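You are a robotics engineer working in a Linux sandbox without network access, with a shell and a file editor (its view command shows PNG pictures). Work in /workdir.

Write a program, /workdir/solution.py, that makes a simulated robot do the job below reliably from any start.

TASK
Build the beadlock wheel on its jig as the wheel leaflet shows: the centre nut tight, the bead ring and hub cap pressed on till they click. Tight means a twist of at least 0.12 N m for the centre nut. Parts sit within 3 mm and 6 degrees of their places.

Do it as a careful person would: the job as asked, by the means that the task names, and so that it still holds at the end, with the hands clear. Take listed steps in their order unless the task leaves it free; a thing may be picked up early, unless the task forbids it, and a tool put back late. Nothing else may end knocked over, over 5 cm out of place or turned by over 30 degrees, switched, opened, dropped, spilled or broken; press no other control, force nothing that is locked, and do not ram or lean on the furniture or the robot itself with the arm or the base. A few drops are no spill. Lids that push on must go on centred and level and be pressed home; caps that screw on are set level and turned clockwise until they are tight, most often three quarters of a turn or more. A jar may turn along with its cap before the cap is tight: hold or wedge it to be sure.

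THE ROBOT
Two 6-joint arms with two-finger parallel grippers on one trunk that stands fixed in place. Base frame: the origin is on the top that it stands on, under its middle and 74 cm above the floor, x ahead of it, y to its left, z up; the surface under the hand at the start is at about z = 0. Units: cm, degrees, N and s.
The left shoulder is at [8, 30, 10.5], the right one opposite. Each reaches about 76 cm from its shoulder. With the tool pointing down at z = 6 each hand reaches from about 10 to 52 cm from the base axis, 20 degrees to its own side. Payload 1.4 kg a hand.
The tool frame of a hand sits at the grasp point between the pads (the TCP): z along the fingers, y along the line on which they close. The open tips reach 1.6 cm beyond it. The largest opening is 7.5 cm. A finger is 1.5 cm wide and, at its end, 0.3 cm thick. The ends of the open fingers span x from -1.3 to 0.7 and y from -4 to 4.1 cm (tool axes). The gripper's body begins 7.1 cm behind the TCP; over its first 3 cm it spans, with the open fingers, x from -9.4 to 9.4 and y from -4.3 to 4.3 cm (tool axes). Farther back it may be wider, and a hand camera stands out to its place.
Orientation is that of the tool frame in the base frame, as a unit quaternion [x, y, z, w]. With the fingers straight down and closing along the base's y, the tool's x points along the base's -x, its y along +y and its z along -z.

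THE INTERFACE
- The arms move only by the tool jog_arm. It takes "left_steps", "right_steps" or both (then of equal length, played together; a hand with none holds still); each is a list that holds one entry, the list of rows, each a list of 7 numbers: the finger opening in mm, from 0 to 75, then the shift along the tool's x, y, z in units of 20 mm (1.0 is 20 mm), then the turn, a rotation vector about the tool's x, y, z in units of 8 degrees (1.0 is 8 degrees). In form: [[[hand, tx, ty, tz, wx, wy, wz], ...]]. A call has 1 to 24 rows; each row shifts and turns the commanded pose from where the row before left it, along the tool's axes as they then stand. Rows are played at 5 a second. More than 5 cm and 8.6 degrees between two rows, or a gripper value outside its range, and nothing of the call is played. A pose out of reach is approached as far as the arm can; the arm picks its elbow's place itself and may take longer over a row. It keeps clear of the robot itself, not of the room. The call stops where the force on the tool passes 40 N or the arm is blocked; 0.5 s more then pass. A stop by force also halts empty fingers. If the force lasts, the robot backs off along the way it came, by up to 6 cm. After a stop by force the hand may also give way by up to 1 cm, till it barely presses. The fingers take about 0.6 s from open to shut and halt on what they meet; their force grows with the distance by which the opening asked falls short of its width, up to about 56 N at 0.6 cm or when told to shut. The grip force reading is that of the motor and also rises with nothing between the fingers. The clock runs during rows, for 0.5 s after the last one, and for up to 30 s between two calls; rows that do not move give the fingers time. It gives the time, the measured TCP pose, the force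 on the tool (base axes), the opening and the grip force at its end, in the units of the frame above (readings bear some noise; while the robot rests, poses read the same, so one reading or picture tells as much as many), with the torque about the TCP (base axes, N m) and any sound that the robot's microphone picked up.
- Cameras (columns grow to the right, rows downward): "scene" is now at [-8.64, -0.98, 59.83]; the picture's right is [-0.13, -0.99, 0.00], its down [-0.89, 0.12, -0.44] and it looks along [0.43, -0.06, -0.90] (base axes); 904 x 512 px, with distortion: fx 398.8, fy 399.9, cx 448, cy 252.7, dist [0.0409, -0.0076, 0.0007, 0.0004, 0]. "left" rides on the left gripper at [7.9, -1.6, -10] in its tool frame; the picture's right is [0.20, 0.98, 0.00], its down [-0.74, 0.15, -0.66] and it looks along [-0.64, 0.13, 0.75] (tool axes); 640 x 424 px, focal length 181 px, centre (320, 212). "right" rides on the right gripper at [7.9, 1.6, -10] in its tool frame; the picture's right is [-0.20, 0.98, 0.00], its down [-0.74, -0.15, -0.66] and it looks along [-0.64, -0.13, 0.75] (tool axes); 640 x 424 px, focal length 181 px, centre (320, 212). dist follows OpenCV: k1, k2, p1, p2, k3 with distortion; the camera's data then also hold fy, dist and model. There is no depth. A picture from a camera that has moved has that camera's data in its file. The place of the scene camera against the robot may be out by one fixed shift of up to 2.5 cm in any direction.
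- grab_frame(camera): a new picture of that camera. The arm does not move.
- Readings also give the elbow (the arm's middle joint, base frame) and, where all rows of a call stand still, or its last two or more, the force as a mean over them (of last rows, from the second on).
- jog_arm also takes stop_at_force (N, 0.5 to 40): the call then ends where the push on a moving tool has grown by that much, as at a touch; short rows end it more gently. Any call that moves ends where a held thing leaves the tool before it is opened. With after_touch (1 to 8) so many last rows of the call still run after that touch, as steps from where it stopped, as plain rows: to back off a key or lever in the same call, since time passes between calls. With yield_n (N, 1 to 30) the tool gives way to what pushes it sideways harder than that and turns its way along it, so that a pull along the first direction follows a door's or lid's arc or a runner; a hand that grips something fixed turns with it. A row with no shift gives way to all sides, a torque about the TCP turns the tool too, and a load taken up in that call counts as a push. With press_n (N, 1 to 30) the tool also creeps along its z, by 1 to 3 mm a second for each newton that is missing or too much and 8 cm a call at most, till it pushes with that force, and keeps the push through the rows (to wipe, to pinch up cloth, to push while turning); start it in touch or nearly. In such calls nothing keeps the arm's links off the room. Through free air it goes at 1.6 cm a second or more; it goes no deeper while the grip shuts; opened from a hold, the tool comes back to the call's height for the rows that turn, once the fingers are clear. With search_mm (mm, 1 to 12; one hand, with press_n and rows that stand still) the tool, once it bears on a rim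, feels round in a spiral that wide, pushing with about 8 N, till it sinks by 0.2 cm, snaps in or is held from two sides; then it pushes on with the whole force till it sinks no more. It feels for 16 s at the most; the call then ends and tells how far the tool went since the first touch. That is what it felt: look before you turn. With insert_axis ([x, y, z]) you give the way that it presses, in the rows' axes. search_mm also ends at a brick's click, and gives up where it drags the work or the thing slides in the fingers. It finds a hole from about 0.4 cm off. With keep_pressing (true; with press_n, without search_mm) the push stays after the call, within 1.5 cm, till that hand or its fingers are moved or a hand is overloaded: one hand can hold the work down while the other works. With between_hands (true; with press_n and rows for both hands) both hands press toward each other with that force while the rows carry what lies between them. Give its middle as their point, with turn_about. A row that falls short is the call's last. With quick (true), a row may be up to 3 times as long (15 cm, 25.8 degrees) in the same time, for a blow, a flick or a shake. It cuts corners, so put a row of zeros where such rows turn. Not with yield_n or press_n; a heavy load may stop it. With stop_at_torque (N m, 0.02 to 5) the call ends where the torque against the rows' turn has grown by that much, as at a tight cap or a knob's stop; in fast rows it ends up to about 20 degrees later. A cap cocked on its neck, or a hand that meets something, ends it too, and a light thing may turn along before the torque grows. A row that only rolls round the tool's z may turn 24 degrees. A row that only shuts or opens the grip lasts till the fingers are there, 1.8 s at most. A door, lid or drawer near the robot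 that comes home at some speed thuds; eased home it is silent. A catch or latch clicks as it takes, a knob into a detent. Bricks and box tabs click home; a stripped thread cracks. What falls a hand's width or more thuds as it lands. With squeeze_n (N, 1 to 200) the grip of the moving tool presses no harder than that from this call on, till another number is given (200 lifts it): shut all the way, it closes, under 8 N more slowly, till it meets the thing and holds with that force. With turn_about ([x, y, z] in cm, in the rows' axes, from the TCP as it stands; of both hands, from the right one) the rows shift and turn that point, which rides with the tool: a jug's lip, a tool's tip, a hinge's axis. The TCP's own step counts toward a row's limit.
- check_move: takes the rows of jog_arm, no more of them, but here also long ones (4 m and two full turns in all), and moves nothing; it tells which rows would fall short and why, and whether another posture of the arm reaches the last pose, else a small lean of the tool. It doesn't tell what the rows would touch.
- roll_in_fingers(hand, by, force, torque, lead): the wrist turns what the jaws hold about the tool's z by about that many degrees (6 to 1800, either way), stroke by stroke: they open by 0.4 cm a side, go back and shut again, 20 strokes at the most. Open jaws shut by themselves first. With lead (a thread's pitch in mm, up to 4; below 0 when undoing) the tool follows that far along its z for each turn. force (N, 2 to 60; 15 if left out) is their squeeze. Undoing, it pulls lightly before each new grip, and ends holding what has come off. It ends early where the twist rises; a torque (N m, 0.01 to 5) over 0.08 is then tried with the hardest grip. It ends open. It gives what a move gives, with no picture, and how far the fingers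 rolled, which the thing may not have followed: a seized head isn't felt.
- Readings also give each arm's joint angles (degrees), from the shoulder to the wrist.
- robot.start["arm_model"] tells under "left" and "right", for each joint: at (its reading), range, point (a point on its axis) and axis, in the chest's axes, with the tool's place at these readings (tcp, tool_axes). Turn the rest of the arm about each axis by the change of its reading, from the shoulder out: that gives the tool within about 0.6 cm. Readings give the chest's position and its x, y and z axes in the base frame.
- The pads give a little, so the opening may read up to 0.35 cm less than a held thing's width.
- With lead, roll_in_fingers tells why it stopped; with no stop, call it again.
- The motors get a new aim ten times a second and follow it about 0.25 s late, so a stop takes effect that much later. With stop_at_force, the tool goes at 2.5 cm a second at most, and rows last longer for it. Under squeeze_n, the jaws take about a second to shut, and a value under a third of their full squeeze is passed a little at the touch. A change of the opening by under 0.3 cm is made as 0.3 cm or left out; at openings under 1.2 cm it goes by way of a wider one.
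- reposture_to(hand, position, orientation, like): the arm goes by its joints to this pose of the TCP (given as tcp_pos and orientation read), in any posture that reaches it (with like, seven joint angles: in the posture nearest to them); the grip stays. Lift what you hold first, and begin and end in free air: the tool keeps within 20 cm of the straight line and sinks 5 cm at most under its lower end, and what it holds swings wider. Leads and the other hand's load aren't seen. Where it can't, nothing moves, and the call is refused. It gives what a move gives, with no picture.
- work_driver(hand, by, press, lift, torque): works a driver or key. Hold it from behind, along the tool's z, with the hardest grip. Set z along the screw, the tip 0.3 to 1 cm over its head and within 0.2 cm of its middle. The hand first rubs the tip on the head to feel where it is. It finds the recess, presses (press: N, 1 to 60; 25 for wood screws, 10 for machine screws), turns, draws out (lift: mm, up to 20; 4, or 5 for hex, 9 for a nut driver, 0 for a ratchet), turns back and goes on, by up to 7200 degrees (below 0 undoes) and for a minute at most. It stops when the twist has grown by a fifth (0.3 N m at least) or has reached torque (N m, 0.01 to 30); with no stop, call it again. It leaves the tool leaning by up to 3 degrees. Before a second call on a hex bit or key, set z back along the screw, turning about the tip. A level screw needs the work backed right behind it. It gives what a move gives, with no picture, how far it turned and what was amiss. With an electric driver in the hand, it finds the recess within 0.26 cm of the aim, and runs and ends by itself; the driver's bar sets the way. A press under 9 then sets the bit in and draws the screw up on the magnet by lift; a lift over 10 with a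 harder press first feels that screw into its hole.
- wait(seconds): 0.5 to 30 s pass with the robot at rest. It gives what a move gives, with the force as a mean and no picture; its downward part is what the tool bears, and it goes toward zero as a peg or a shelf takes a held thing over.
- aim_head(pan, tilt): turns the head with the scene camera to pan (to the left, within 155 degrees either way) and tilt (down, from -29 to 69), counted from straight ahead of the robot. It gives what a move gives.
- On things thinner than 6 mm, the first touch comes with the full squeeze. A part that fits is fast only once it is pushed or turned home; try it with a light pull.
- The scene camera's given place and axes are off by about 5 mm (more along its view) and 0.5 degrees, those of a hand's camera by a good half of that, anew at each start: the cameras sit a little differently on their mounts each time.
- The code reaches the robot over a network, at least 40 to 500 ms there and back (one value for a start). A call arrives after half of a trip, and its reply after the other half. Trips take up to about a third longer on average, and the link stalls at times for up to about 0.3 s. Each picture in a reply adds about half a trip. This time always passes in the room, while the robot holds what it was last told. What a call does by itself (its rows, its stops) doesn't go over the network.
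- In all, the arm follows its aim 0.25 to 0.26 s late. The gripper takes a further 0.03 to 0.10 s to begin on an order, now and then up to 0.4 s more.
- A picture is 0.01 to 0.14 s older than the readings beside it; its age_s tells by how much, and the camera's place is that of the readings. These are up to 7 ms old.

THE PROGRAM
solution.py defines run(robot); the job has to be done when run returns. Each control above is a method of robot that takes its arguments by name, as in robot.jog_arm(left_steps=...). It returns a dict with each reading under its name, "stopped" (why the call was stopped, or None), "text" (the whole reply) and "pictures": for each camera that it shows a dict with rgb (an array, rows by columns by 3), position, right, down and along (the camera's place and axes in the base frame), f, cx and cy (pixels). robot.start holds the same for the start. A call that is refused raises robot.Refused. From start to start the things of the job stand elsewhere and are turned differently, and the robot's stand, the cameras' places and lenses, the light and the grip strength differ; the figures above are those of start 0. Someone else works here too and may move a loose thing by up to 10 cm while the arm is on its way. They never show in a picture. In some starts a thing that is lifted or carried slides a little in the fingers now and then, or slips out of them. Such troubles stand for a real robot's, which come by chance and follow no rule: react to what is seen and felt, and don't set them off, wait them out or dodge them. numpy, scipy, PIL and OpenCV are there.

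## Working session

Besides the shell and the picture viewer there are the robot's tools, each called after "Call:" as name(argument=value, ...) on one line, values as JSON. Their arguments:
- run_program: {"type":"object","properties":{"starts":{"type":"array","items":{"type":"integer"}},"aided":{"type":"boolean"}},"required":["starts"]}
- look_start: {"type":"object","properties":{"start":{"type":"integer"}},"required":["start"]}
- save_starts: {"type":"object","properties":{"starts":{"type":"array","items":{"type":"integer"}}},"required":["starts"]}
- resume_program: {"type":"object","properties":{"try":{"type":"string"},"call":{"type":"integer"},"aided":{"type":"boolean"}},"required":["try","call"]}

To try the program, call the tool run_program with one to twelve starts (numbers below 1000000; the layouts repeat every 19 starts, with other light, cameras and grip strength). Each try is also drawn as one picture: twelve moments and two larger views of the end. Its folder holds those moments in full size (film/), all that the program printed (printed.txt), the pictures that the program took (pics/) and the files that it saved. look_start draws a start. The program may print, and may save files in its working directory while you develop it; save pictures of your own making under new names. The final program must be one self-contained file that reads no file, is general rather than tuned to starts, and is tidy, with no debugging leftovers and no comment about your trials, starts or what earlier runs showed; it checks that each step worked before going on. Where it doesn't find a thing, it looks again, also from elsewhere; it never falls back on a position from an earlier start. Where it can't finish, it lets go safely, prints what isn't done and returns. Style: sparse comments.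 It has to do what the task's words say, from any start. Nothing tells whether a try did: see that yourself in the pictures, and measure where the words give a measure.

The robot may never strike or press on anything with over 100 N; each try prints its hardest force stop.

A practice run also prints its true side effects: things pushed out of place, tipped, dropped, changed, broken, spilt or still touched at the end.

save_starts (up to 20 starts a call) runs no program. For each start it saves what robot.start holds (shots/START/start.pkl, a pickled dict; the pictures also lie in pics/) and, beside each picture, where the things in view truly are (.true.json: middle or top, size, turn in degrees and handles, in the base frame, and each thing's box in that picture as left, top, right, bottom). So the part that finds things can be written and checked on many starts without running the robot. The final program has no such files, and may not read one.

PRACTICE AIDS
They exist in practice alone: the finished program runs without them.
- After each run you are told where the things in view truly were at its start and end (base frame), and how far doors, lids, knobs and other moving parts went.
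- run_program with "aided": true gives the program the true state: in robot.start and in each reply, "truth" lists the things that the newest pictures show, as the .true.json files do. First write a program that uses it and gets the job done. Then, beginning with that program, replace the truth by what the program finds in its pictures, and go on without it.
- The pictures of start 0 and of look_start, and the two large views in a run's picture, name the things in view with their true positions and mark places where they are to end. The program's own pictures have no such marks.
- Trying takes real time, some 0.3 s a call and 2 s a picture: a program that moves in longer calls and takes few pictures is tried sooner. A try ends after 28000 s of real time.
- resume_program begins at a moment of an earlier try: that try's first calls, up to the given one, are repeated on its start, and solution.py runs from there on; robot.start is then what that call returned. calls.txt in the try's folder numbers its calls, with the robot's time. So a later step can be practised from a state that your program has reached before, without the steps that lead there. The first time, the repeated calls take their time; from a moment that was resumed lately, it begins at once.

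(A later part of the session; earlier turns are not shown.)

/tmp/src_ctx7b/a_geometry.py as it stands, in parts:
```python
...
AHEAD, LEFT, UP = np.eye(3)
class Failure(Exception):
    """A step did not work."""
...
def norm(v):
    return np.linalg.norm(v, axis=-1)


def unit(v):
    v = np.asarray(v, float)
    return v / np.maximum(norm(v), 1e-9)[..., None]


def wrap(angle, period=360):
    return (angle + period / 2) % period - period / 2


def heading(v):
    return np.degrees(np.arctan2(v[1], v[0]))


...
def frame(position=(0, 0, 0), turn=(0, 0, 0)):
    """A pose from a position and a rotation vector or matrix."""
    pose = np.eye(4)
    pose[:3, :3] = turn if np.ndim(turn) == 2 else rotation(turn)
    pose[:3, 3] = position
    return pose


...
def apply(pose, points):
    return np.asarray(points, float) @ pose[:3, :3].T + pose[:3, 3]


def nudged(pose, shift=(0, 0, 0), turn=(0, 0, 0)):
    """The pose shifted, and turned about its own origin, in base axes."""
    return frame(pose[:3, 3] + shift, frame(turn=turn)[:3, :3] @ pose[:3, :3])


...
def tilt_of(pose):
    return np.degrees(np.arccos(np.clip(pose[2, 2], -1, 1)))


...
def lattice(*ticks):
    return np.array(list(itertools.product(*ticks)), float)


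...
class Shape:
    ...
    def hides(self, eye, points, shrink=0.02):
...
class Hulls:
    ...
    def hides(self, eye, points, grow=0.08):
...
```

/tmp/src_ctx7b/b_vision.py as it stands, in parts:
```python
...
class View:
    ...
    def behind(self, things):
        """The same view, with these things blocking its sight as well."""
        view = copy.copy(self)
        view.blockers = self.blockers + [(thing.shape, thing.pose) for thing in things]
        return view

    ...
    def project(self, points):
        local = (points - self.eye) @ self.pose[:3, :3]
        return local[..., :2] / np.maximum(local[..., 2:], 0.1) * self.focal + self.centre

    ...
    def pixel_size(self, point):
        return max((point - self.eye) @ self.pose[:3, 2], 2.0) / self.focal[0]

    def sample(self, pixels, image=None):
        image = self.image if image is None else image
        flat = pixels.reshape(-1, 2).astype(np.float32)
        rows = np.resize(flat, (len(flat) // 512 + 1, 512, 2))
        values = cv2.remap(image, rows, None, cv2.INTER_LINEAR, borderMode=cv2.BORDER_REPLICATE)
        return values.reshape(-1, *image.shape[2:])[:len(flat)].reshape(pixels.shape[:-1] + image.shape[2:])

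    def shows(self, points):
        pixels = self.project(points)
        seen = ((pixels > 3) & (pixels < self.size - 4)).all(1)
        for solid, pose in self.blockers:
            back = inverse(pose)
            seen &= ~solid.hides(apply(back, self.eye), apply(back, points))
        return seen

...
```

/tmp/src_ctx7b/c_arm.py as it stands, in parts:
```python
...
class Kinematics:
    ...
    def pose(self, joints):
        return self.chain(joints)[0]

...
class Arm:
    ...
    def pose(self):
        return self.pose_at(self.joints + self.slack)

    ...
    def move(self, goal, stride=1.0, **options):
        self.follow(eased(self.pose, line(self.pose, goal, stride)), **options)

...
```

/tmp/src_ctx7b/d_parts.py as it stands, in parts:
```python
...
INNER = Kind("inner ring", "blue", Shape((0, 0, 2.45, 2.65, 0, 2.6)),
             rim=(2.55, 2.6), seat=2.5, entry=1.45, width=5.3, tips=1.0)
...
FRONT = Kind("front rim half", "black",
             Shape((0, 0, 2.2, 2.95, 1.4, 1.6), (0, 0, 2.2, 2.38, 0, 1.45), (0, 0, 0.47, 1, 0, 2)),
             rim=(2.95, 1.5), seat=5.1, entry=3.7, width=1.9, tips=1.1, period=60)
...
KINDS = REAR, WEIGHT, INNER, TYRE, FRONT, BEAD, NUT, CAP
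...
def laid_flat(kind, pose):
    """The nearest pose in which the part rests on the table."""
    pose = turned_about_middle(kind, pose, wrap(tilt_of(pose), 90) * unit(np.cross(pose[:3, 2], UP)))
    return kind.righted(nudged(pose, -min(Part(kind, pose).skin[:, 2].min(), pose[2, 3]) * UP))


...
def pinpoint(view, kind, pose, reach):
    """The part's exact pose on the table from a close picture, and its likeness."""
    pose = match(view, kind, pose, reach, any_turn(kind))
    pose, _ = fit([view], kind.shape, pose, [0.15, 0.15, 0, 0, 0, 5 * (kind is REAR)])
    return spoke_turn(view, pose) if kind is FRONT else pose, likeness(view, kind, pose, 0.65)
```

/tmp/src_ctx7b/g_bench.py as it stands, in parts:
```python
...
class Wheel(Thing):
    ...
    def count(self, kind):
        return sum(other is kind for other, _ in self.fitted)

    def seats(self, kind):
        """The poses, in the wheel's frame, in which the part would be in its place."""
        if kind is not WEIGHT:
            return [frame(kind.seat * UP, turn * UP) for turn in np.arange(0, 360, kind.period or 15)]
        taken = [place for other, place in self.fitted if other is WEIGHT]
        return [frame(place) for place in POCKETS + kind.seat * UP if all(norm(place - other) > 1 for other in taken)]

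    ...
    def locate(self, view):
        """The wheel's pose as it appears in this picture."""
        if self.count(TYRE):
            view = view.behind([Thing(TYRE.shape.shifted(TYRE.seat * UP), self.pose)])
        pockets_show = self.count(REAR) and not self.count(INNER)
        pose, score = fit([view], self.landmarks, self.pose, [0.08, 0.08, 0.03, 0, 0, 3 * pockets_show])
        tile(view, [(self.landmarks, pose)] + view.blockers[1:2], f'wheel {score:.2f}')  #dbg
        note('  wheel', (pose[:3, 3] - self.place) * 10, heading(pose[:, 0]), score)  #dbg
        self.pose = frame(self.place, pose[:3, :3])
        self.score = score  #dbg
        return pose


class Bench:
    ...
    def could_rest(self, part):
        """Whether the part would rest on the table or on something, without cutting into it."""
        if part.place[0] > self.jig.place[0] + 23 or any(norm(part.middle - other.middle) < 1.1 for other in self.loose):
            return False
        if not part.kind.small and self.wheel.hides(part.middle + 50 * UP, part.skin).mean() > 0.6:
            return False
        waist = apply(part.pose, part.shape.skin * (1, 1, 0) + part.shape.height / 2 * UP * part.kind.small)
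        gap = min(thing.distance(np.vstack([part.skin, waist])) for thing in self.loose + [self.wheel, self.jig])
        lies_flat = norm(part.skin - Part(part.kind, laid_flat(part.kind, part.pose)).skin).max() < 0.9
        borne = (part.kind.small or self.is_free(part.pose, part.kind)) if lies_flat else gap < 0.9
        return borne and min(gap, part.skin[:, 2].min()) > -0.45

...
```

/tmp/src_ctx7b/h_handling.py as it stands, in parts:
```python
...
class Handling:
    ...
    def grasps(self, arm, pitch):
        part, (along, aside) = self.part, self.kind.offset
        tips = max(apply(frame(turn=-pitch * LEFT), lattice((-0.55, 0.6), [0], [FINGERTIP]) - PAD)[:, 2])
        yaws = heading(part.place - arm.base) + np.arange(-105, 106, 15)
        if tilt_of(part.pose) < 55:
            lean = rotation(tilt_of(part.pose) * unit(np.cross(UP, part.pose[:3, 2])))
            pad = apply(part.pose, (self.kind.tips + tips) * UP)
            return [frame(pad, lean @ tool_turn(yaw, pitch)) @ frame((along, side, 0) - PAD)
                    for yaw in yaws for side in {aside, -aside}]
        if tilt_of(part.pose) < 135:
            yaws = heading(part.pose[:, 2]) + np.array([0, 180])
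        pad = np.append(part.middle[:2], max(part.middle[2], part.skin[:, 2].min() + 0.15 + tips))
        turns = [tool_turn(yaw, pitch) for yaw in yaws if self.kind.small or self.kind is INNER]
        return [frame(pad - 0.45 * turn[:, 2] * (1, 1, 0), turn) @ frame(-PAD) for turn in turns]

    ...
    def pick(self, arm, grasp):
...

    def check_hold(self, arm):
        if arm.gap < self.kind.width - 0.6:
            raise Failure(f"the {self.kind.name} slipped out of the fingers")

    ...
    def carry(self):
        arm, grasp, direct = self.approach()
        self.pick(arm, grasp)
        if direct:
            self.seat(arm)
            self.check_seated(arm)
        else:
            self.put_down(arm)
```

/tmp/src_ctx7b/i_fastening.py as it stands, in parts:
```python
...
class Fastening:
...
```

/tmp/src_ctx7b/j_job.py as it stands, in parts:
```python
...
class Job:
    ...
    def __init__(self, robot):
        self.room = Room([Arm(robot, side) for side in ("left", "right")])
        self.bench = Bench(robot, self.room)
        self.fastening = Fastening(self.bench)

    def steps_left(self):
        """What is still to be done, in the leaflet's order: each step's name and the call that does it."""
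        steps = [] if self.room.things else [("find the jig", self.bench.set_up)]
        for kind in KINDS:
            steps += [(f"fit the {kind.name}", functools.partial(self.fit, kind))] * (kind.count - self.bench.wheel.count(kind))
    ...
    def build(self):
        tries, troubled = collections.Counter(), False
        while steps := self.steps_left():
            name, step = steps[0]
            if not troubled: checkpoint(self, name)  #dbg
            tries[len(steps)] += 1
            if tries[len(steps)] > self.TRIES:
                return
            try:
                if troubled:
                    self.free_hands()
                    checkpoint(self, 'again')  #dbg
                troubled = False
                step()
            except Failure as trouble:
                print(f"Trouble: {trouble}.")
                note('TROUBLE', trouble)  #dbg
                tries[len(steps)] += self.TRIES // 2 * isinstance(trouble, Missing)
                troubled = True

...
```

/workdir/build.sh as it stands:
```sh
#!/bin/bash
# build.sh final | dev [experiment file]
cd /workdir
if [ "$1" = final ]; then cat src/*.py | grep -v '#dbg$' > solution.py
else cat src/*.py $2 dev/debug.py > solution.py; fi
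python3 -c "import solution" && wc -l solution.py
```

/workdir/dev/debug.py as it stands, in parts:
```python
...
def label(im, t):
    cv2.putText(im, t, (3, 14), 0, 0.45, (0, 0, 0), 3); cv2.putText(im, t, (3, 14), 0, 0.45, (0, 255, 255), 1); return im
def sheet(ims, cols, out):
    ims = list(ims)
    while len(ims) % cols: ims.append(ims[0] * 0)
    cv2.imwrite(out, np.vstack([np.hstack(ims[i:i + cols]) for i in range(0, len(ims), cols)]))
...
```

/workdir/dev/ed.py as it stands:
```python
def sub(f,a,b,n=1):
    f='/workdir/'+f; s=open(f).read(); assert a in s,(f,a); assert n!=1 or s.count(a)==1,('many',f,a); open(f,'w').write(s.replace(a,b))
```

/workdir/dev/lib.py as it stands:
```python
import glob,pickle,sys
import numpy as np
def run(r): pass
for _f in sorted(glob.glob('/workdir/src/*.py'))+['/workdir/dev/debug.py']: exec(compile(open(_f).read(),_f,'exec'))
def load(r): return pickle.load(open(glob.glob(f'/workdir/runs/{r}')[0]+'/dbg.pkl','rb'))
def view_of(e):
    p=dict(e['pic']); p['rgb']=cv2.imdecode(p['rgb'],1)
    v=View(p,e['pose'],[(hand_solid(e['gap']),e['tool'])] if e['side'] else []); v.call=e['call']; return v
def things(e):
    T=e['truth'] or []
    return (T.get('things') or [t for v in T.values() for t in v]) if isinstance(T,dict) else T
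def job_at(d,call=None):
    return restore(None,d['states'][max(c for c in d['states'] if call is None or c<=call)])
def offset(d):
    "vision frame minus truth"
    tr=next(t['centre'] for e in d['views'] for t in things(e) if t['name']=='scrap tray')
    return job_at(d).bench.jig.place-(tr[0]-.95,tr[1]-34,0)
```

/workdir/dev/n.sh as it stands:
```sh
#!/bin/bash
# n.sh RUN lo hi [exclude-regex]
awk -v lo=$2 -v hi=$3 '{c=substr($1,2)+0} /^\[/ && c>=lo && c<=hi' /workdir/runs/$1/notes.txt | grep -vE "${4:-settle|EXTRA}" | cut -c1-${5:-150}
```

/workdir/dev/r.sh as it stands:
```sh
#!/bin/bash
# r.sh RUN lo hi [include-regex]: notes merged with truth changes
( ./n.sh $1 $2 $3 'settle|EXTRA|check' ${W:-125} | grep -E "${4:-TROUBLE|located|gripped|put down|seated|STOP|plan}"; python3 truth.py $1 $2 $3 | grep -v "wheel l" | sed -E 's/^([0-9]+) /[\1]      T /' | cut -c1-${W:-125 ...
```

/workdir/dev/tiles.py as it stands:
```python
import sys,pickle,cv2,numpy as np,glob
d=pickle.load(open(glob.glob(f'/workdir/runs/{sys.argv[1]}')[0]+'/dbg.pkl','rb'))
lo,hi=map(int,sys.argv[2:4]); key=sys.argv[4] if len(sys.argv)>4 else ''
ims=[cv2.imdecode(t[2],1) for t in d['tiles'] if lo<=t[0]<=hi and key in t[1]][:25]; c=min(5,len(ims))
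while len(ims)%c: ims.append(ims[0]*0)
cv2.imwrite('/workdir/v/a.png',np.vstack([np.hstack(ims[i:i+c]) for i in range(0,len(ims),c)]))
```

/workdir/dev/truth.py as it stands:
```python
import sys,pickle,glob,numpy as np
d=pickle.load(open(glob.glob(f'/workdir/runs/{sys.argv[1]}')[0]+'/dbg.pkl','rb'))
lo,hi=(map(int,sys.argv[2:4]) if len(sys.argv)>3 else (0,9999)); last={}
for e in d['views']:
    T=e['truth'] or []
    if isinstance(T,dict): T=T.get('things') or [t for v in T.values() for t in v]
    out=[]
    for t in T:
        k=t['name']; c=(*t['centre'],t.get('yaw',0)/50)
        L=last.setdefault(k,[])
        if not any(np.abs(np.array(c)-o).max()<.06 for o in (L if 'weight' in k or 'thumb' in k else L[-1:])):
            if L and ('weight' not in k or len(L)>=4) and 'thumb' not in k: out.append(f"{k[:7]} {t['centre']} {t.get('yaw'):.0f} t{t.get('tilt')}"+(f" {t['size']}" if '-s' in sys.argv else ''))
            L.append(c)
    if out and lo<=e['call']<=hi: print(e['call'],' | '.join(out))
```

Call:
run_program(starts=[38,40,41,47,49,53], aided=true)

```text
start 38: the program ran to its end; ended at 1151 s after 516 calls; force stops 0; side effects: none; picture: runs/039_start38/film.png
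truly, at the start (base frame, cm): rear rim half middle [32.8, 15.9, 3.3], turned -74.0 degrees; brass weight middle [32.5, -8.9, 1.1], turned 11.0 degrees; brass weight middle [34.1, -4.5, 1.1], turned -111.0 degrees; brass weight middle [18.6, 0.1, 1.1], turned -89.0 degrees; brass weight middle [34.2, -25.6, 1.1], turned -179.0 degrees; inner ring middle [9.7, 6.4, 1.3], turned -72.0 degrees; crawler tyre middle [45.9, 16.9, 2.0], turned -179.0 degrees; front rim half middle [39.4, 2.5, 1.0], turned -169.0 degrees; bead ring middle [48.2, 4.0, 0.5], turned 155.0 degrees; centre nut middle [12.5, -11.5, 0.5], turned -163.0 degrees; hub cap middle [41.9, -5.8, 0.6], turned -73.0 degrees; thumb nut middle [42.2, 36.9, 0.6], turned -90.0 degrees; thumb nut middle [42.2, 41.9, 0.6], turned -90.0 degrees; scrap tray middle [30.2, 37.9, 1.1], turned -90.0 degrees; gearbox cover middle [41.7, 52.4, 1.7], turned -90.0 degrees; gearbox leaflet middle [63.1, 53.4, 13.3], turned -90.0 degrees
truly, at the end (base frame, cm): rear rim half middle [29.2, 3.9, 5.5], turned -90.0 degrees; brass weight middle [30.2, 4.9, 4.0], turned 17.0 degrees; brass weight middle [28.1, 2.8, 4.0], turned -165.0 degrees; inner ring middle [29.1, 3.9, 3.8], turned -54.0 degrees; crawler tyre middle [29.1, 3.9, 4.5], turned 150.0 degrees; front rim half middle [29.1, 3.9, 6.1], turned -91.0 degrees; bead ring middle [29.1, 3.9, 7.0], turned 49.0 degrees; centre nut middle [29.2, 3.9, 7.6], turned -130.0 degrees; hub cap middle [29.2, 3.9, 8.8], turned -44.0 degrees; scrap tray middle [30.2, 37.9, 1.1], turned -90.0 degrees; thumb nut middle [42.2, 36.9, 0.6], turned -90.0 degrees; gearbox cover middle [41.7, 52.4, 1.7], turned -90.0 degrees
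Trouble: TESTDROP brass weight [28.35  1.32 13.53].
Trouble: TESTDROP inner ring [28.25  3.28  8.4 ].
Trouble: TESTDROP tyre [30.56  7.11 10.83].
The wheel is built.
calls 516 pics 90 cpu 159

start 40: the program ran to its end; ended at 1297 s after 625 calls; force stops 0; side effects: none; picture: runs/039_start40/film.png
truly, at the start (base frame, cm): rear rim half middle [24.3, -11.2, 3.3], turned 50.0 degrees; brass weight middle [22.3, -1.3, 1.1], turned 158.0 degrees; brass weight middle [32.3, -4.3, 1.1], turned 96.0 degrees; brass weight middle [35.6, 12.2, 1.1], turned 177.0 degrees; brass weight middle [41.1, 13.5, 1.1], turned 42.0 degrees; inner ring middle [23.9, 14.0, 1.3], turned -82.0 degrees; crawler tyre middle [35.9, 22.9, 2.0], turned 82.0 degrees; front rim half middle [41.6, 1.3, 1.0], turned -82.0 degrees; bead ring middle [16.7, 5.1, 0.5], turned 43.0 degrees; centre nut middle [40.3, 9.2, 0.5], turned -20.0 degrees; hub cap middle [25.9, -19.9, 0.6], turned -166.0 degrees; thumb nut middle [42.2, 36.9, 0.6], turned -90.0 degrees; thumb nut middle [42.2, 41.9, 0.6], turned -90.0 degrees; scrap tray middle [30.2, 37.9, 1.1], turned -90.0 degrees; gearbox cover middle [41.7, 52.4, 1.7], turned -90.0 degrees; gearbox leaflet middle [63.1, 53.4, 13.3], turned -90.0 degrees
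truly, at the end (base frame, cm): rear rim half middle [29.2, 3.9, 5.5], turned 90.0 degrees; brass weight middle [30.2, 5.0, 4.0], turned 179.0 degrees; brass weight middle [28.1, 2.9, 4.0], turned 95.0 degrees; inner ring middle [29.1, 3.9, 3.8], turned -156.0 degrees; crawler tyre middle [29.2, 3.9, 4.5], turned 67.0 degrees; front rim half middle [29.2, 4.0, 6.1], turned -148.0 degrees; bead ring middle [29.2, 4.0, 7.0], turned 45.0 degrees; centre nut middle [29.2, 3.9, 7.6], turned -10.0 degrees; hub cap middle [29.2, 3.9, 8.8], turned -89.0 degrees; scrap tray middle [30.2, 37.9, 1.1], turned -90.0 degrees; thumb nut middle [42.2, 41.9, 0.6], turned -90.0 degrees; gearbox cover middle [41.7, 52.4, 1.7], turned -90.0 degrees
Trouble: TESTDROP brass weight [32.81  7.66  8.52].
Trouble: TESTDROP inner ring [28.45  4.36 12.94].
Trouble: TESTDROP tyre [30.32  9.26 14.7 ].
Trouble: TESTDROP front rim half [28.83  4.43 12.66].
The wheel is built.
calls 625 pics 110 cpu 219

start 41: the program ran to its end; ended at 1138 s after 546 calls; force stops 0; side effects: none; picture: runs/039_start41/film.png
truly, at the start (base frame, cm): rear rim half middle [39.7, -0.7, 3.3], turned -73.0 degrees; brass weight middle [15.9, 11.2, 1.1], turned -148.0 degrees; brass weight middle [34.7, -11.1, 1.1], turned 156.0 degrees; brass weight middle [31.6, -16.7, 1.1], turned 167.0 degrees; brass weight middle [47.2, 1.1, 1.1], turned 132.0 degrees; inner ring middle [26.2, 20.9, 1.3], turned -162.0 degrees; crawler tyre middle [43.7, 23.3, 2.0], turned -180.0 degrees; front rim half middle [11.4, -2.9, 1.0], turned -140.0 degrees; bead ring middle [38.3, 9.1, 0.5], turned 73.0 degrees; centre nut middle [46.1, 9.0, 0.5], turned -32.0 degrees; hub cap middle [31.0, -13.4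, 0.6], turned 68.0 degrees; thumb nut middle [42.2, 36.9, 0.6], turned -90.0 degrees; thumb nut middle [42.2, 41.9, 0.6], turned -90.0 degrees; scrap tray middle [30.2, 37.9, 1.1], turned -90.0 degrees; gearbox cover middle [41.7, 52.4, 1.7], turned -90.0 degrees; gearbox leaflet middle [63.1, 53.4, 13.3], turned -90.0 degrees
truly, at the end (base frame, cm): rear rim half middle [29.2, 3.9, 5.5], turned -90.0 degrees; brass weight middle [28.1, 2.8, 4.0], turned 138.0 degrees; brass weight middle [30.2, 4.9, 4.0], turned 138.0 degrees; inner ring middle [29.2, 3.9, 3.8], turned 47.0 degrees; crawler tyre middle [29.2, 3.9, 4.5], turned 125.0 degrees; front rim half middle [29.1, 3.9, 6.1], turned -31.0 degrees; bead ring middle [29.1, 3.9, 7.0], turned 29.0 degrees; centre nut middle [29.2, 3.9, 7.6], turned -99.0 degrees; hub cap middle [29.1, 3.9, 8.9], turned 100.0 degrees; scrap tray middle [30.2, 37.9, 1.1], turned -90.0 degrees; thumb nut middle [42.2, 41.9, 0.6], turned -90.0 degrees; gearbox cover middle [41.7, 52.4, 1.7], turned -90.0 degrees
Trouble: TESTDROP brass weight [27.25  3.4  13.23].
Trouble: TESTDROP inner ring [28.35  4.59 13.08].
Trouble: TESTDROP tyre [36.88 14.75 14.15].
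The wheel is built.
calls 546 pics 96 cpu 176

start 47: the program ran to its end; ended at 1465 s after 628 calls; force stops 0; side effects: none; picture: runs/039_start47/film.png
truly, at the start (base frame, cm): rear rim half middle [26.0, -10.9, 3.3], turned 85.0 degrees; brass weight middle [17.5, -2.9, 1.1], turned -66.0 degrees; brass weight middle [23.4, -23.3, 1.1], turned -5.0 degrees; brass weight middle [44.3, 3.2, 1.1], turned -98.0 degrees; brass weight middle [27.0, -24.3, 1.1], turned 167.0 degrees; inner ring middle [14.8, 3.2, 1.3], turned 135.0 degrees; crawler tyre middle [43.7, 23.2, 2.0], turned 51.0 degrees; front rim half middle [44.9, -20.3, 1.0], turned -36.0 degrees; bead ring middle [17.2, 16.8, 0.5], turned -4.0 degrees; centre nut middle [39.3, -12.3, 0.5], turned 58.0 degrees; hub cap middle [47.8, -8.9, 0.6], turned 109.0 degrees; thumb nut middle [42.2, 36.9, 0.6], turned -90.0 degrees; thumb nut middle [42.2, 41.9, 0.6], turned -90.0 degrees; scrap tray middle [30.2, 37.9, 1.1], turned -90.0 degrees; gearbox cover middle [41.7, 52.4, 1.7], turned -90.0 degrees; gearbox leaflet middle [63.1, 53.4, 13.3], turned -90.0 degrees
truly, at the end (base frame, cm): rear rim half middle [29.2, 3.9, 5.5], turned 90.0 degrees; brass weight middle [28.1, 2.9, 4.0], turned -73.0 degrees; brass weight middle [30.2, 4.9, 4.0], turned 63.0 degrees; inner ring middle [29.1, 3.9, 3.8], turned 103.0 degrees; crawler tyre middle [29.1, 4.0, 4.5], turned 56.0 degrees; front rim half middle [29.1, 3.9, 6.1], turned -1.0 degrees; bead ring middle [29.1, 3.9, 7.0], turned -51.0 degrees; centre nut middle [29.2, 3.9, 7.6], turned 82.0 degrees; hub cap middle [29.2, 3.9, 8.8], turned 139.0 degrees; scrap tray middle [30.2, 37.9, 1.1], turned -90.0 degrees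; thumb nut middle [42.2, 36.9, 0.6], turned -90.0 degrees; thumb nut middle [42.2, 41.9, 0.6], turned -90.0 degrees; gearbox cover middle [41.7, 52.4, 1.7], turned -90.0 degrees
Trouble: TESTDROP brass weight [24.28  1.86 10.67].
Trouble: stopped in row 14 (right hand): the held thing left the tool; the commanded pose is now the measured one.
Trouble: TESTDROP inner ring [25.04  2.9  13.28].
Trouble: TESTDROP tyre [41.84 19.92  7.31].
Trouble: TESTDROP front rim half [ 40.6  -10.28   7.24].
The wheel is built.
calls 628 pics 107 cpu 194

start 49: the program ran to its end; ended at 579 s after 268 calls; force stops 0; side effects: none; picture: runs/039_start49/film.png
truly, at the start (base frame, cm): rear rim half middle [2.9, -11.2, 3.3], turned -38.0 degrees; brass weight middle [15.5, 5.9, 1.1], turned 169.0 degrees; brass weight middle [39.7, -6.4, 1.1], turned -10.0 degrees; brass weight middle [33.5, -8.2, 1.1], turned 178.0 degrees; brass weight middle [28.0, -37.1, 1.1], turned -58.0 degrees; inner ring middle [24.1, 10.1, 1.3], turned -120.0 degrees; crawler tyre middle [37.2, 4.4, 2.0], turned -156.0 degrees; front rim half middle [33.2, -14.4, 1.0], turned -98.0 degrees; bead ring middle [23.6, -0.8, 0.5], turned -49.0 degrees; centre nut middle [24.7, -22.6, 0.5], turned -111.0 degrees; hub cap middle [43.8, -13.6, 0.6], turned 124.0 degrees; thumb nut middle [37.2, 26.9, 0.6], turned -90.0 degrees; gearbox cover middle [36.7, 37.4, 1.7], turned -90.0 degrees; thumb nut middle [37.2, 21.9, 0.6], turned -90.0 degrees; scrap tray middle [25.2, 22.9, 1.1], turned -90.0 degrees; gearbox leaflet middle [58.1, 38.4, 13.3], turned -90.0 degrees
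truly, at the end (base frame, cm): rear rim half middle [24.2, -11.1, 5.5], turned 0.0 degrees; brass weight middle [25.2, -12.1, 4.0], turned 49.0 degrees; brass weight middle [23.1, -12.1, 4.0], turned 16.0 degrees; brass weight middle [25.2, -10.0, 4.0], turned 178.0 degrees; brass weight middle [23.1, -10.0, 4.0], turned -56.0 degrees; inner ring middle [24.1, -11.1, 3.8], turned -136.0 degrees; crawler tyre middle [24.1, -11.1, 4.5], turned -123.0 degrees; front rim half middle [25.3, -11.2, 8.8], turned -57.0 degrees; bead ring middle [23.6, -0.8, 0.5], turned -49.0 degrees; centre nut middle [24.7, -22.6, 0.5], turned -111.0 degrees; hub cap middle [43.8, -13.6, 0.6], turned 124.0 degrees; scrap tray middle [25.2, 22.9, 1.1], turned -90.0 degrees; gearbox cover middle [36.7, 37.4, 1.7], turned -90.0 degrees; thumb nut middle [37.2, 26.9, 0.6], turned -90.0 degrees; thumb nut middle [37.2, 21.9, 0.6], turned -90.0 degrees; output gear middle [32.2, 55.4, 0.9], turned -90.0 degrees
Trouble: TESTDROP brass weight [ 23.68 -11.88  12.86].
Trouble: TESTDROP inner ring [25.43  4.78  5.62].
Trouble: TESTDROP tyre [35.95 -4.81  8.65].
Trouble: TESTDROP front rim half [ 24.85 -10.84  13.37].
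Trouble: no hand can take hold of the front rim half.
Trouble: no hand can take hold of the front rim half.
Trouble: no hand can take hold of the front rim half.
Trouble: no hand can take hold of the front rim half.
Trouble: no hand can take hold of the front rim half.
Trouble: no hand can take hold of the front rim half.
Trouble: no hand can take hold of the front rim half.
Trouble: no hand can take hold of the front rim half.
Not done: fit the front rim half, fit the bead ring, press the bead ring home, fit the centre nut, tighten the centre nut, fit the hub cap, press the hub cap home.
calls 268 pics 63 cpu 138

start 53: the program ran to its end; ended at 1123 s after 551 calls; force stops 0; side effects: none; picture: runs/039_start53/film.png
truly, at the start (base frame, cm): rear rim half middle [20.2, -3.9, 3.3], turned -29.0 degrees; brass weight middle [18.7, 2.9, 1.1], turned 109.0 degrees; brass weight middle [39.6, -18.5, 1.1], turned 157.0 degrees; brass weight middle [21.5, 7.5, 1.1], turned -178.0 degrees; brass weight middle [29.6, -18.4, 1.1], turned -3.0 degrees; inner ring middle [38.8, -5.4, 1.3], turned 171.0 degrees; crawler tyre middle [39.9, 22.1, 2.0], turned 91.0 degrees; front rim half middle [42.4, 10.6, 1.0], turned 85.0 degrees; bead ring middle [47.2, -9.4, 0.5], turned -3.0 degrees; centre nut middle [32.8, -4.8, 0.5], turned 152.0 degrees; hub cap middle [40.0, 0.1, 0.6], turned 90.0 degrees; thumb nut middle [42.2, 36.9, 0.6], turned -90.0 degrees; scrap tray middle [30.2, 37.9, 1.1], turned -90.0 degrees; thumb nut middle [42.2, 41.9, 0.6], turned -90.0 degrees; gearbox cover middle [41.7, 52.4, 1.7], turned -90.0 degrees; gearbox leaflet middle [63.1, 53.4, 13.3], turned -90.0 degrees
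truly, at the end (base frame, cm): rear rim half middle [35.2, 0.6, 3.8], turned 1.0 degrees; brass weight middle [33.9, 1.6, 2.5], turned 111.0 degrees; brass weight middle [36.0, 1.7, 2.1], turned 180.0 degrees; brass weight middle [36.0, -0.5, 2.1], turned 63.0 degrees; brass weight middle [33.9, -0.5, 2.5], turned 18.0 degrees; inner ring middle [29.2, 3.1, 3.1], turned 101.0 degrees; crawler tyre middle [20.6, 2.5, 3.9], turned 53.0 degrees; front rim half middle [29.4, 3.6, 5.7], turned 90.0 degrees; bead ring middle [29.5, 3.6, 6.6], turned 28.0 degrees; centre nut middle [29.4, 3.7, 7.2], turned 130.0 degrees; hub cap middle [40.0, 0.1, 0.6], turned 90.0 degrees; scrap tray middle [30.2, 37.9, 1.1], turned -90.0 degrees; thumb nut middle [42.2, 36.9, 0.6], turned -90.0 degrees; gearbox cover middle [41.7, 52.4, 1.7], turned -90.0 degrees
Trouble: TESTDROP brass weight [30.83  2.56 13.69].
Trouble: TESTDROP inner ring [30.37  3.02 13.08].
Trouble: TESTDROP tyre [36.25 14.92 13.96].
Trouble: the centre nut is not between the fingers.
Trouble: the centre nut is not between the fingers.
Trouble: the centre nut is not between the fingers.
Trouble: the centre nut is not between the fingers.
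Trouble: the centre nut is not between the fingers.
Trouble: the centre nut is not between the fingers.
Trouble: the centre nut is not between the fingers.
Trouble: the centre nut is not between the fingers.
Trouble: the centre nut is not between the fingers.
Not done: tighten the centre nut, fit the hub cap, press the hub cap home.
calls 551 pics 102 cpu 169
```

```bash
cd /workdir/dev; cd ..; ./build.sh dev; cd dev; grep "=====\|TROUBLE" ../runs/039_start53/notes.txt | sed -n '8,18p' | cut -c1-60 | tr '\n' ' '; echo; c=$(grep "TESTDROP inner" ../runs/039_start53/notes.txt | sed -E 's/\[([0-9]+).*/\1/'); W=150 ./r.sh 039_start53 $c $((c+50)) "TROUBLE|located|gripped|put down|seated|STOP|plan|wheel|track inner" | cut -c1-150 | head -24; grep -h " wheel " ../runs/039_start53/notes.txt | awk '{printf "%s%s ", $1,$NF}'
```

```text
1979 solution.py
[152] ===== fit the brass weight [176] ===== fit the brass weight [197] ===== fit the inner ring [208] TROUBLE TESTDROP inner ring [30.37  3.02 13.08] [215] ===== again [241] ===== fit the inner ring [265] ===== fit the tyre [278] TROUBLE TESTDROP tyre [36.25 14.92 13.96] [285] ===== again [309] ===== fit the tyre [334] ===== fit the front rim half 
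[208] TROUBLE TESTDROP inner ring [30.37 3.02 13.08]
[219] T brass w [30.3, 5.0, 4.0] -177 t0 | brass w [30.3, 2.9, 4.0] 67 t180 | inner r [31.2, 1.7, 3.7] 100 t56
[225] located inner ring [31.88 1.31 3.64] 56.56 0.36 False True
[225] plan inner ring right False 14.95 pitch 8.00 [ 53. 32. 80. 68. 80. -83.]
[229] track inner ring [-0.17 0.09 0. ] [0. 0. 0.] 0.23 0.23 17
[229] plan inner ring right False 15.00 pitch 8.00 [ 53. 32. 80. 68. 80. -83.]
[233] gripped 5.26 22.20 [0.45 0.85 0.58]
[234] T inner r [31.2, 1.8, 3.7] 101 t56
[236] put down [ 29.89 -16.41 0. ] 3.58 45.00 [0.14 1.1 7.98] [0.7 1.5 6.7]
[241] plan inner ring right True 1.07 pitch 0.00 [ 26. 14. 112. 55. 89. 27.]
[244] track inner ring [-0.29 0.48 0. ] [0. 0. 0.] 0.49 0.49 18
[244] plan inner ring right True 0.58 pitch 0.00 [ 27. 14. 112. 55. 89. 27.]
[244] T rear ri [34.8, 0.8, 3.9] 0 t12 | brass w [33.5, 1.9, 2.6] 109 t12 | brass w [35.6, 1.9, 2.2] 178 t12 | brass w [35.6, -0.2, 2.2] 62 t168 
[248] gripped 5.30 22.10 [-0.08 0.4 0.23]
[251] T inner r [29.3, 4.0, 7.1] 100 t1
[253] wheel [ 0.41 -0.07 -0.06] -1.51 0.06
[253] T inner r [29.2, 3.9, 5.6] 101 t0
[58]0.78 [120]0.37 [143]0.39 [165]0.40 [188]0.44 [253]0.06 [321]0.01 [346]0.03 [351]-0.01 [377]0.26 [392]0.39 [415]0.50 [428]0.40 [442]0.37 [456]0.40 [471]0.39 [484]0.39 [497]0.39 [510]0.40 [524]0.39 [537]0.40 
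```

```bash
cd /workdir/dev && cat > t.py <<'E'
import glob,numpy as np
S={}
for f in glob.glob('/workdir/runs/03[5-9]_*/notes.txt')+glob.glob('/workdir/runs/029_*/notes.txt'):
    if '039_start53' in f: continue
    k=None
    for l in open(f):
        if '=====' in l and 'again' not in l: k=l.split('===== ')[1].strip()
        if ']   wheel' in l: S.setdefault(k,[]).append(float(l.split()[-1]))
for k,v in S.items(): print(k,len(v),np.sort(v)[:5],np.median(v))
E
python3 t.py; W=130 ./r.sh 039_start49 245 268 | grep -v TROUBLE | tail -4; python3 tiles.py 039_start49 255 268 located
```

```text
fit the rear rim half 32 [0.61 0.66 0.67 0.69 0.7 ] 0.76
fit the brass weight 120 [0.32 0.34 0.34 0.35 0.35] 0.4
fit the inner ring 26 [0.23 0.26 0.28 0.28 0.29] 0.32
fit the tyre 28 [0.2  0.21 0.22 0.22 0.23] 0.29
fit the front rim half 26 [0.14 0.14 0.17 0.18 0.19] 0.23
fit the bead ring 35 [0.09 0.09 0.11 0.11 0.11] 0.17
press the bead ring home 26 [0.37 0.4  0.41 0.41 0.42] 0.455
fit the centre nut 25 [0.28 0.38 0.39 0.4  0.41] 0.47
tighten the centre nut 25 [0.43 0.45 0.46 0.46 0.48] 0.5
fit the hub cap 25 [0.38 0.39 0.4  0.4  0.41] 0.47
press the hub cap home 24 [0.46 0.49 0.49 0.51 0.51] 0.54
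[246] gripped 1.83 22.20 [0.9 0.11 1.15]
[247] T front r [33.3, -14.4, 1.0] -98 t0
[260] T front r [25.3, -11.2, 8.8] -57 t57
[266] located front rim half [ 25.85 -10.77 8.82] 56.37 0.26 False True
```

```bash
cd /workdir/dev && cat > t.py <<'E'
from ed import sub
H='src/h_handling.py'; G='src/g_bench.py'; J='src/j_job.py'
sub(H,"        if tilt_of(part.pose) < 55:\n","        if tilt_of(part.pose) < 55 or not (self.kind.small or self.kind is INNER):\n")
sub(H,"for yaw in yaws if self.kind.small or self.kind is INNER]","for yaw in yaws]")
sub(H,'''    def check_hold(self, arm):''','''    def draw_clear(self, arm):
        """A part that reaches under the wheel would hook it on the way up."""
        part = self.part
        outward = (part.middle - self.wheel.place) * (1, 1, 0)
        if norm(outward) > max(0.9 * part.shape.radius, 2.2) and self.wheel.covers(part, 0.3) > 0:
            arm.move(nudged(arm.pose, 2.5 * unit(outward) + 0.5 * UP), 0.4, free=False)

    def check_hold(self, arm):''')
sub(H,'''        self.pick(arm, grasp)
        if direct:''','''        self.pick(arm, grasp)
        self.draw_clear(arm)
        if direct:''')
sub(G,"self.wheel.hides(part.middle + 50 * UP, part.skin).mean() > 0.6","self.wheel.covers(part) > 0.6")
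sub(G,'''    def seats(self, kind):''','''    def covers(self, part, margin=0.0):
        """The share of the part that lies under the wheel."""
        return self.hides(part.middle + 200 * UP, part.skin, -margin).mean()

    def seats(self, kind):''')
sub(G,'''        self.pose = frame(self.place, pose[:3, :3])
        self.score = score  #dbg
''','''        if score < (0.03 if self.count(FRONT) else 0.08):
            raise Failure("the wheel is not as it was left")
        self.pose = frame(self.place, pose[:3, :3])
''')
sub(J,'''        self.fastening = Fastening(self.bench)
''','''        self.fastening = Fastening(self.bench)

    @property
    def troubles(self):
        return Failure, self.bench.robot.Refused, ValueError
''')
sub(J,"except Failure as trouble:","except self.troubles as trouble:",0)
E
python3 t.py; cd ..; ./resume.sh 039_start53 215 exp/one.py
```

```text
2005 solution.py
```

Call:
resume_program(try="039_start53", call=215, aided=true)

```text
start 53: the program ran to its end; ended at 560 s after 51 calls; force stops 0; side effects: none; picture: runs/040_start53/film.png
truly, at the start (base frame, cm): rear rim half middle [20.2, -3.9, 3.3], turned -29.0 degrees; brass weight middle [18.7, 2.9, 1.1], turned 109.0 degrees; brass weight middle [39.6, -18.5, 1.1], turned 157.0 degrees; brass weight middle [21.5, 7.5, 1.1], turned -178.0 degrees; brass weight middle [29.6, -18.4, 1.1], turned -3.0 degrees; inner ring middle [38.8, -5.4, 1.3], turned 171.0 degrees; crawler tyre middle [39.9, 22.1, 2.0], turned 91.0 degrees; front rim half middle [42.4, 10.6, 1.0], turned 85.0 degrees; bead ring middle [47.2, -9.4, 0.5], turned -3.0 degrees; centre nut middle [32.8, -4.8, 0.5], turned 152.0 degrees; hub cap middle [40.0, 0.1, 0.6], turned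 90.0 degrees; thumb nut middle [42.2, 36.9, 0.6], turned -90.0 degrees; scrap tray middle [30.2, 37.9, 1.1], turned -90.0 degrees; thumb nut middle [42.2, 41.9, 0.6], turned -90.0 degrees; gearbox cover middle [41.7, 52.4, 1.7], turned -90.0 degrees; gearbox leaflet middle [63.1, 53.4, 13.3], turned -90.0 degrees
truly, at the end (base frame, cm): rear rim half middle [29.2, 3.9, 5.5], turned 1.0 degrees; brass weight middle [28.1, 4.9, 4.0], turned 113.0 degrees; brass weight middle [30.3, 4.9, 4.0], turned -177.0 degrees; brass weight middle [30.3, 2.8, 4.0], turned 67.0 degrees; brass weight middle [28.2, 2.8, 4.0], turned 18.0 degrees; inner ring middle [29.2, 3.8, 3.8], turned 105.0 degrees; crawler tyre middle [39.9, 22.1, 2.0], turned 91.0 degrees; front rim half middle [42.4, 10.6, 1.0], turned 85.0 degrees; bead ring middle [47.2, -9.4, 0.5], turned -3.0 degrees; centre nut middle [32.8, -4.8, 0.5], turned 152.0 degrees; hub cap middle [40.0, 0.1, 0.6], turned 90.0 degrees; scrap tray middle [30.2, 37.9, 1.1], turned -90.0 degrees; thumb nut middle [42.2, 36.9, 0.6], turned -90.0 degrees; thumb nut middle [42.2, 41.9, 0.6], turned -90.0 degrees; gearbox cover middle [41.7, 52.4, 1.7], turned -90.0 degrees
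The wheel is built.
calls 266 pics 12 cpu 47
```

```bash
cd /workdir/dev && cp -r ../src /tmp/src_ctx7c; ls ../v | head -40 | tr '\n' ' '; cat > t.py <<'E'
from lib import *
best=[]
for r in ('037_start27','037_start33','036_start37','037_start26'):
    d=load(r); L=next((t for e in d['views'] for t in things(e) if t['name']=='wheel leaflet'),None)
    if not L: continue
    c=np.array(L['centre'])+offset(d); up=np.array([np.sin(np.radians(36)),0,np.cos(np.radians(36))])
    for e in d['views']:
        if e['side']:
            v=view_of(e); P=c+lattice([-10,0,10],[-18,0,18])@[up,LEFT]; best.append((v.shows(P).mean()**3/v.pixel_size(c),r,e,c,up))
best.sort(key=lambda b:-b[0]); _,r,e,c,up=best[0]; v=view_of(e); print(r,e['call'])
a,b=np.meshgrid(np.arange(18,-18,-.04),np.arange(26,-26,-.04),indexing='ij')
cv2.imwrite('/workdir/v/a.png',v.sample(v.project(c+a[...,None]*up+b[...,None]*LEFT),cv2.imdecode(e['pic']['rgb'],1).astype('f4'))[...,::-1].astype('u1'))
E
python3 t.py
```

```text
a.png b.png 037_start27 13
```

View /workdir/v/a.png

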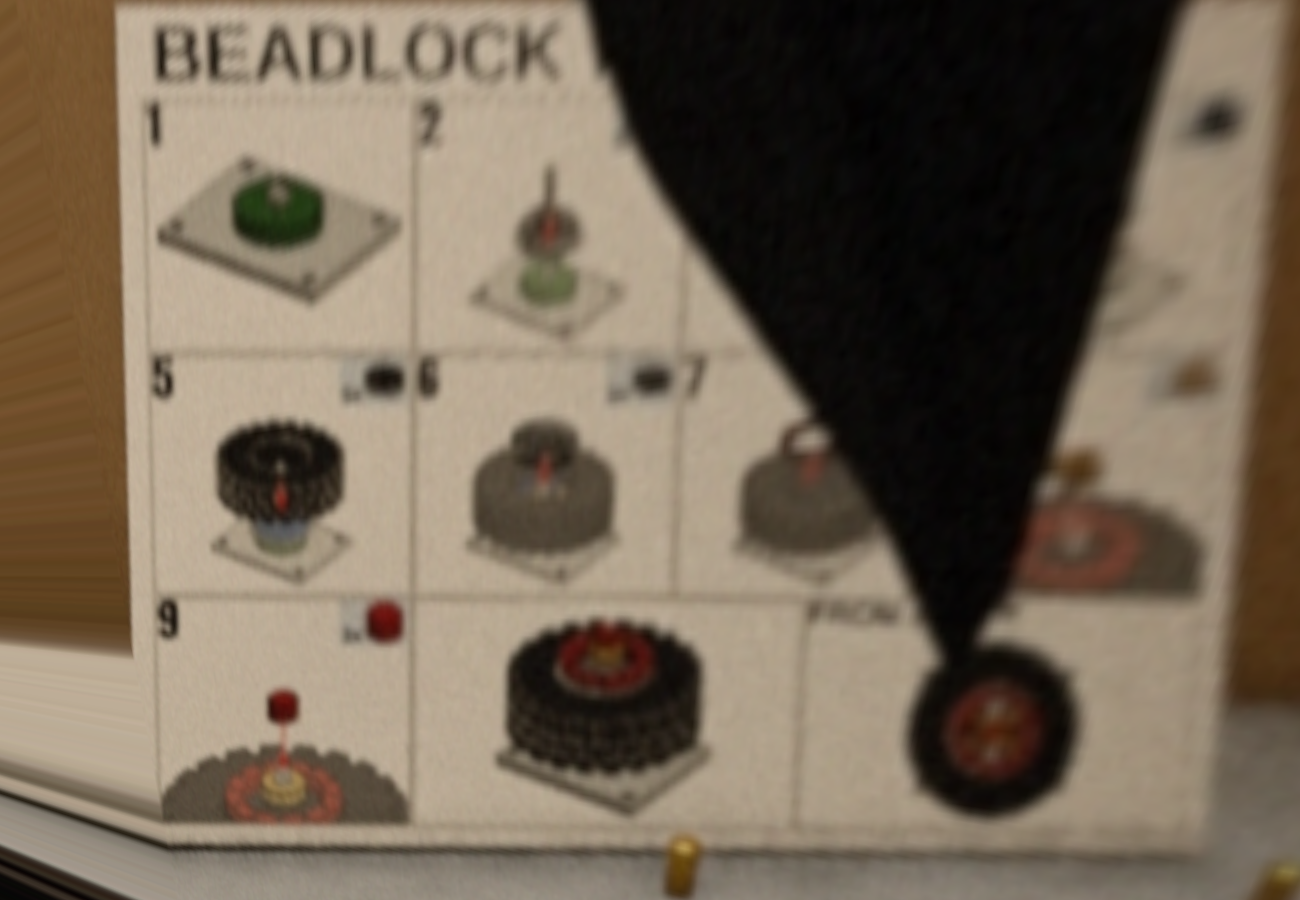

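```bash
cd /workdir/dev && cat > t.py <<'E'
from lib import *
C=[]; ims=[]
for r in sorted(glob.glob('/workdir/runs/03[5679]_*/dbg.pkl')):
    r=r.split('/')[-2]; d=load(r); V=d['views']
    Y=lambda V,n='front rim half':next((t['yaw'] for e in V for t in things(e) if t['name']==n),np.nan)
    I=[i for i,e in enumerate(V) if e.get('lifted',1)==0 and KINDS[e['held']] is FRONT]
    if not I: continue
    i=I[-1]; a,e=V[i-1],V[i]; p=laid_flat(FRONT,e['tool']@e['grip']); b=job_at(d,a['call']).bench; v=view_of(a).behind([b.wheel])
    q,s=pinpoint(v,FRONT,p,.8); y=Y([a]); C.append((a,b.wheel.shape.tubes,b.wheel.pose,q,y))
    print(r[-7:],'est',round(wrap(heading(q[:,0])+30-y,60)),'seated',round(wrap(Y(V[i+2:])-30,60)),'end',round(wrap(Y(V[::-1])-30,60)),end=' | ')
    g=np.stack(np.meshgrid(np.arange(3,-3,-.04),np.arange(3,-3,-.04),1.4,indexing='ij'),-1)[:,:,0]
    ims.append(label((255*(v.sample(v.project(apply(frame(q[:3,3],y*UP),g)))/255)**.6).astype('u1')[...,::-1].copy(),r[-2:]))
pickle.dump(C,open('/tmp/spokes.pkl','wb')); sheet(ims,9,'/workdir/v/a.png')
E
python3 t.py
```

```text
start19 est 0 seated -6 end -6 | start21 est 3 seated 0 end -1 | start22 est 0 seated 1 end 2 | start29 est 10 seated -7 end -7 | start20 est 1 seated 0 end 0 | start25 est 23 seated -15 end -13 | start30 est 1 seated -2 end -2 | start32 est -2 seated -2 end -1 | start35 est 1 seated -5 end -5 | start37 est 2 seated -1 end 0 | start23 est -30 seated -25 end -25 | start24 est -3 seated 8 end 8 | start26 est 22 seated -27 end -26 | start27 est -26 seated 27 end 26 | start31 est 22 seated -22 end -22 | start33 est 4 seated -6 end -5 | start34 est -1 seated 0 end 1 | start36 est 1 seated -2 end -3 | start38 est -1 seated -1 end -1 | start40 est 0 seated 1 end 2 | start41 est 1 seated 1 end -1 |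 start47 est 27 seated 29 end 29 | start49 est -1 seated -27 end -27 | start53 est 1 seated -3 end 0 | 
```

View /workdir/v/a.png

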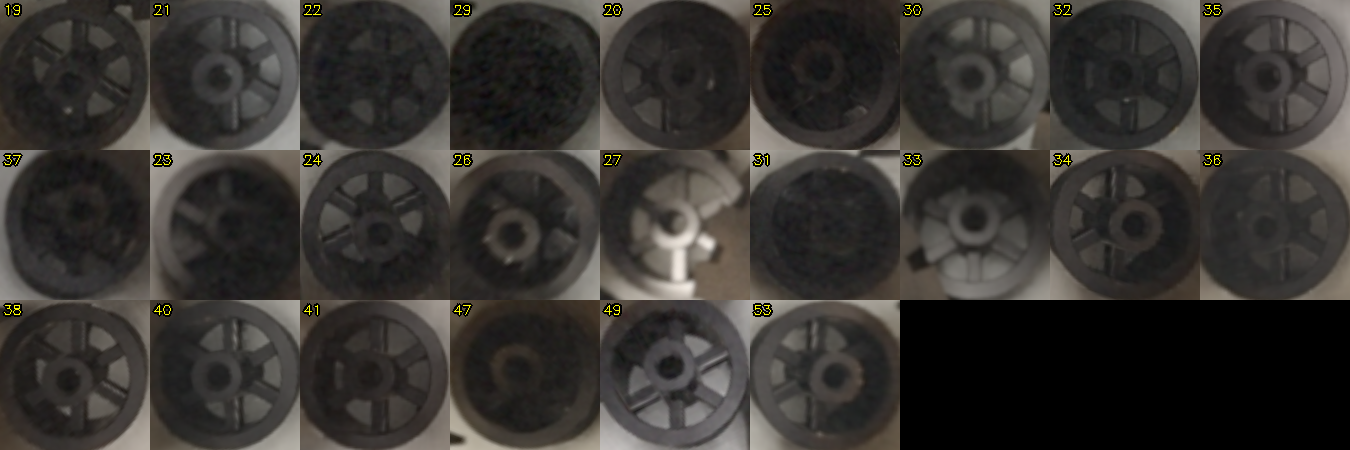

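```bash
cd /workdir && ls && cat build.sh && wc -l src/*.py && diff -r src /tmp/src_ctx7c && echo same
```

```text
build.sh
dev
exp
pics
resume.sh
runs
shots
solution.py
src
start0
v
#!/bin/bash
# build.sh final | dev [experiment file]
cd /workdir
if [ "$1" = final ]; then cat src/*.py | grep -v '#dbg$' > solution.py
else cat src/*.py $2 dev/debug.py > solution.py; fi
python3 -c "import solution" && wc -l solution.py
  201 src/a_geometry.py
  149 src/b_vision.py
  257 src/c_arm.py
  276 src/d_parts.py
  146 src/e_room.py
  110 src/f_calibration.py
  295 src/g_bench.py
  272 src/h_handling.py
  126 src/i_fastening.py
   94 src/j_job.py
 1926 total
same
```

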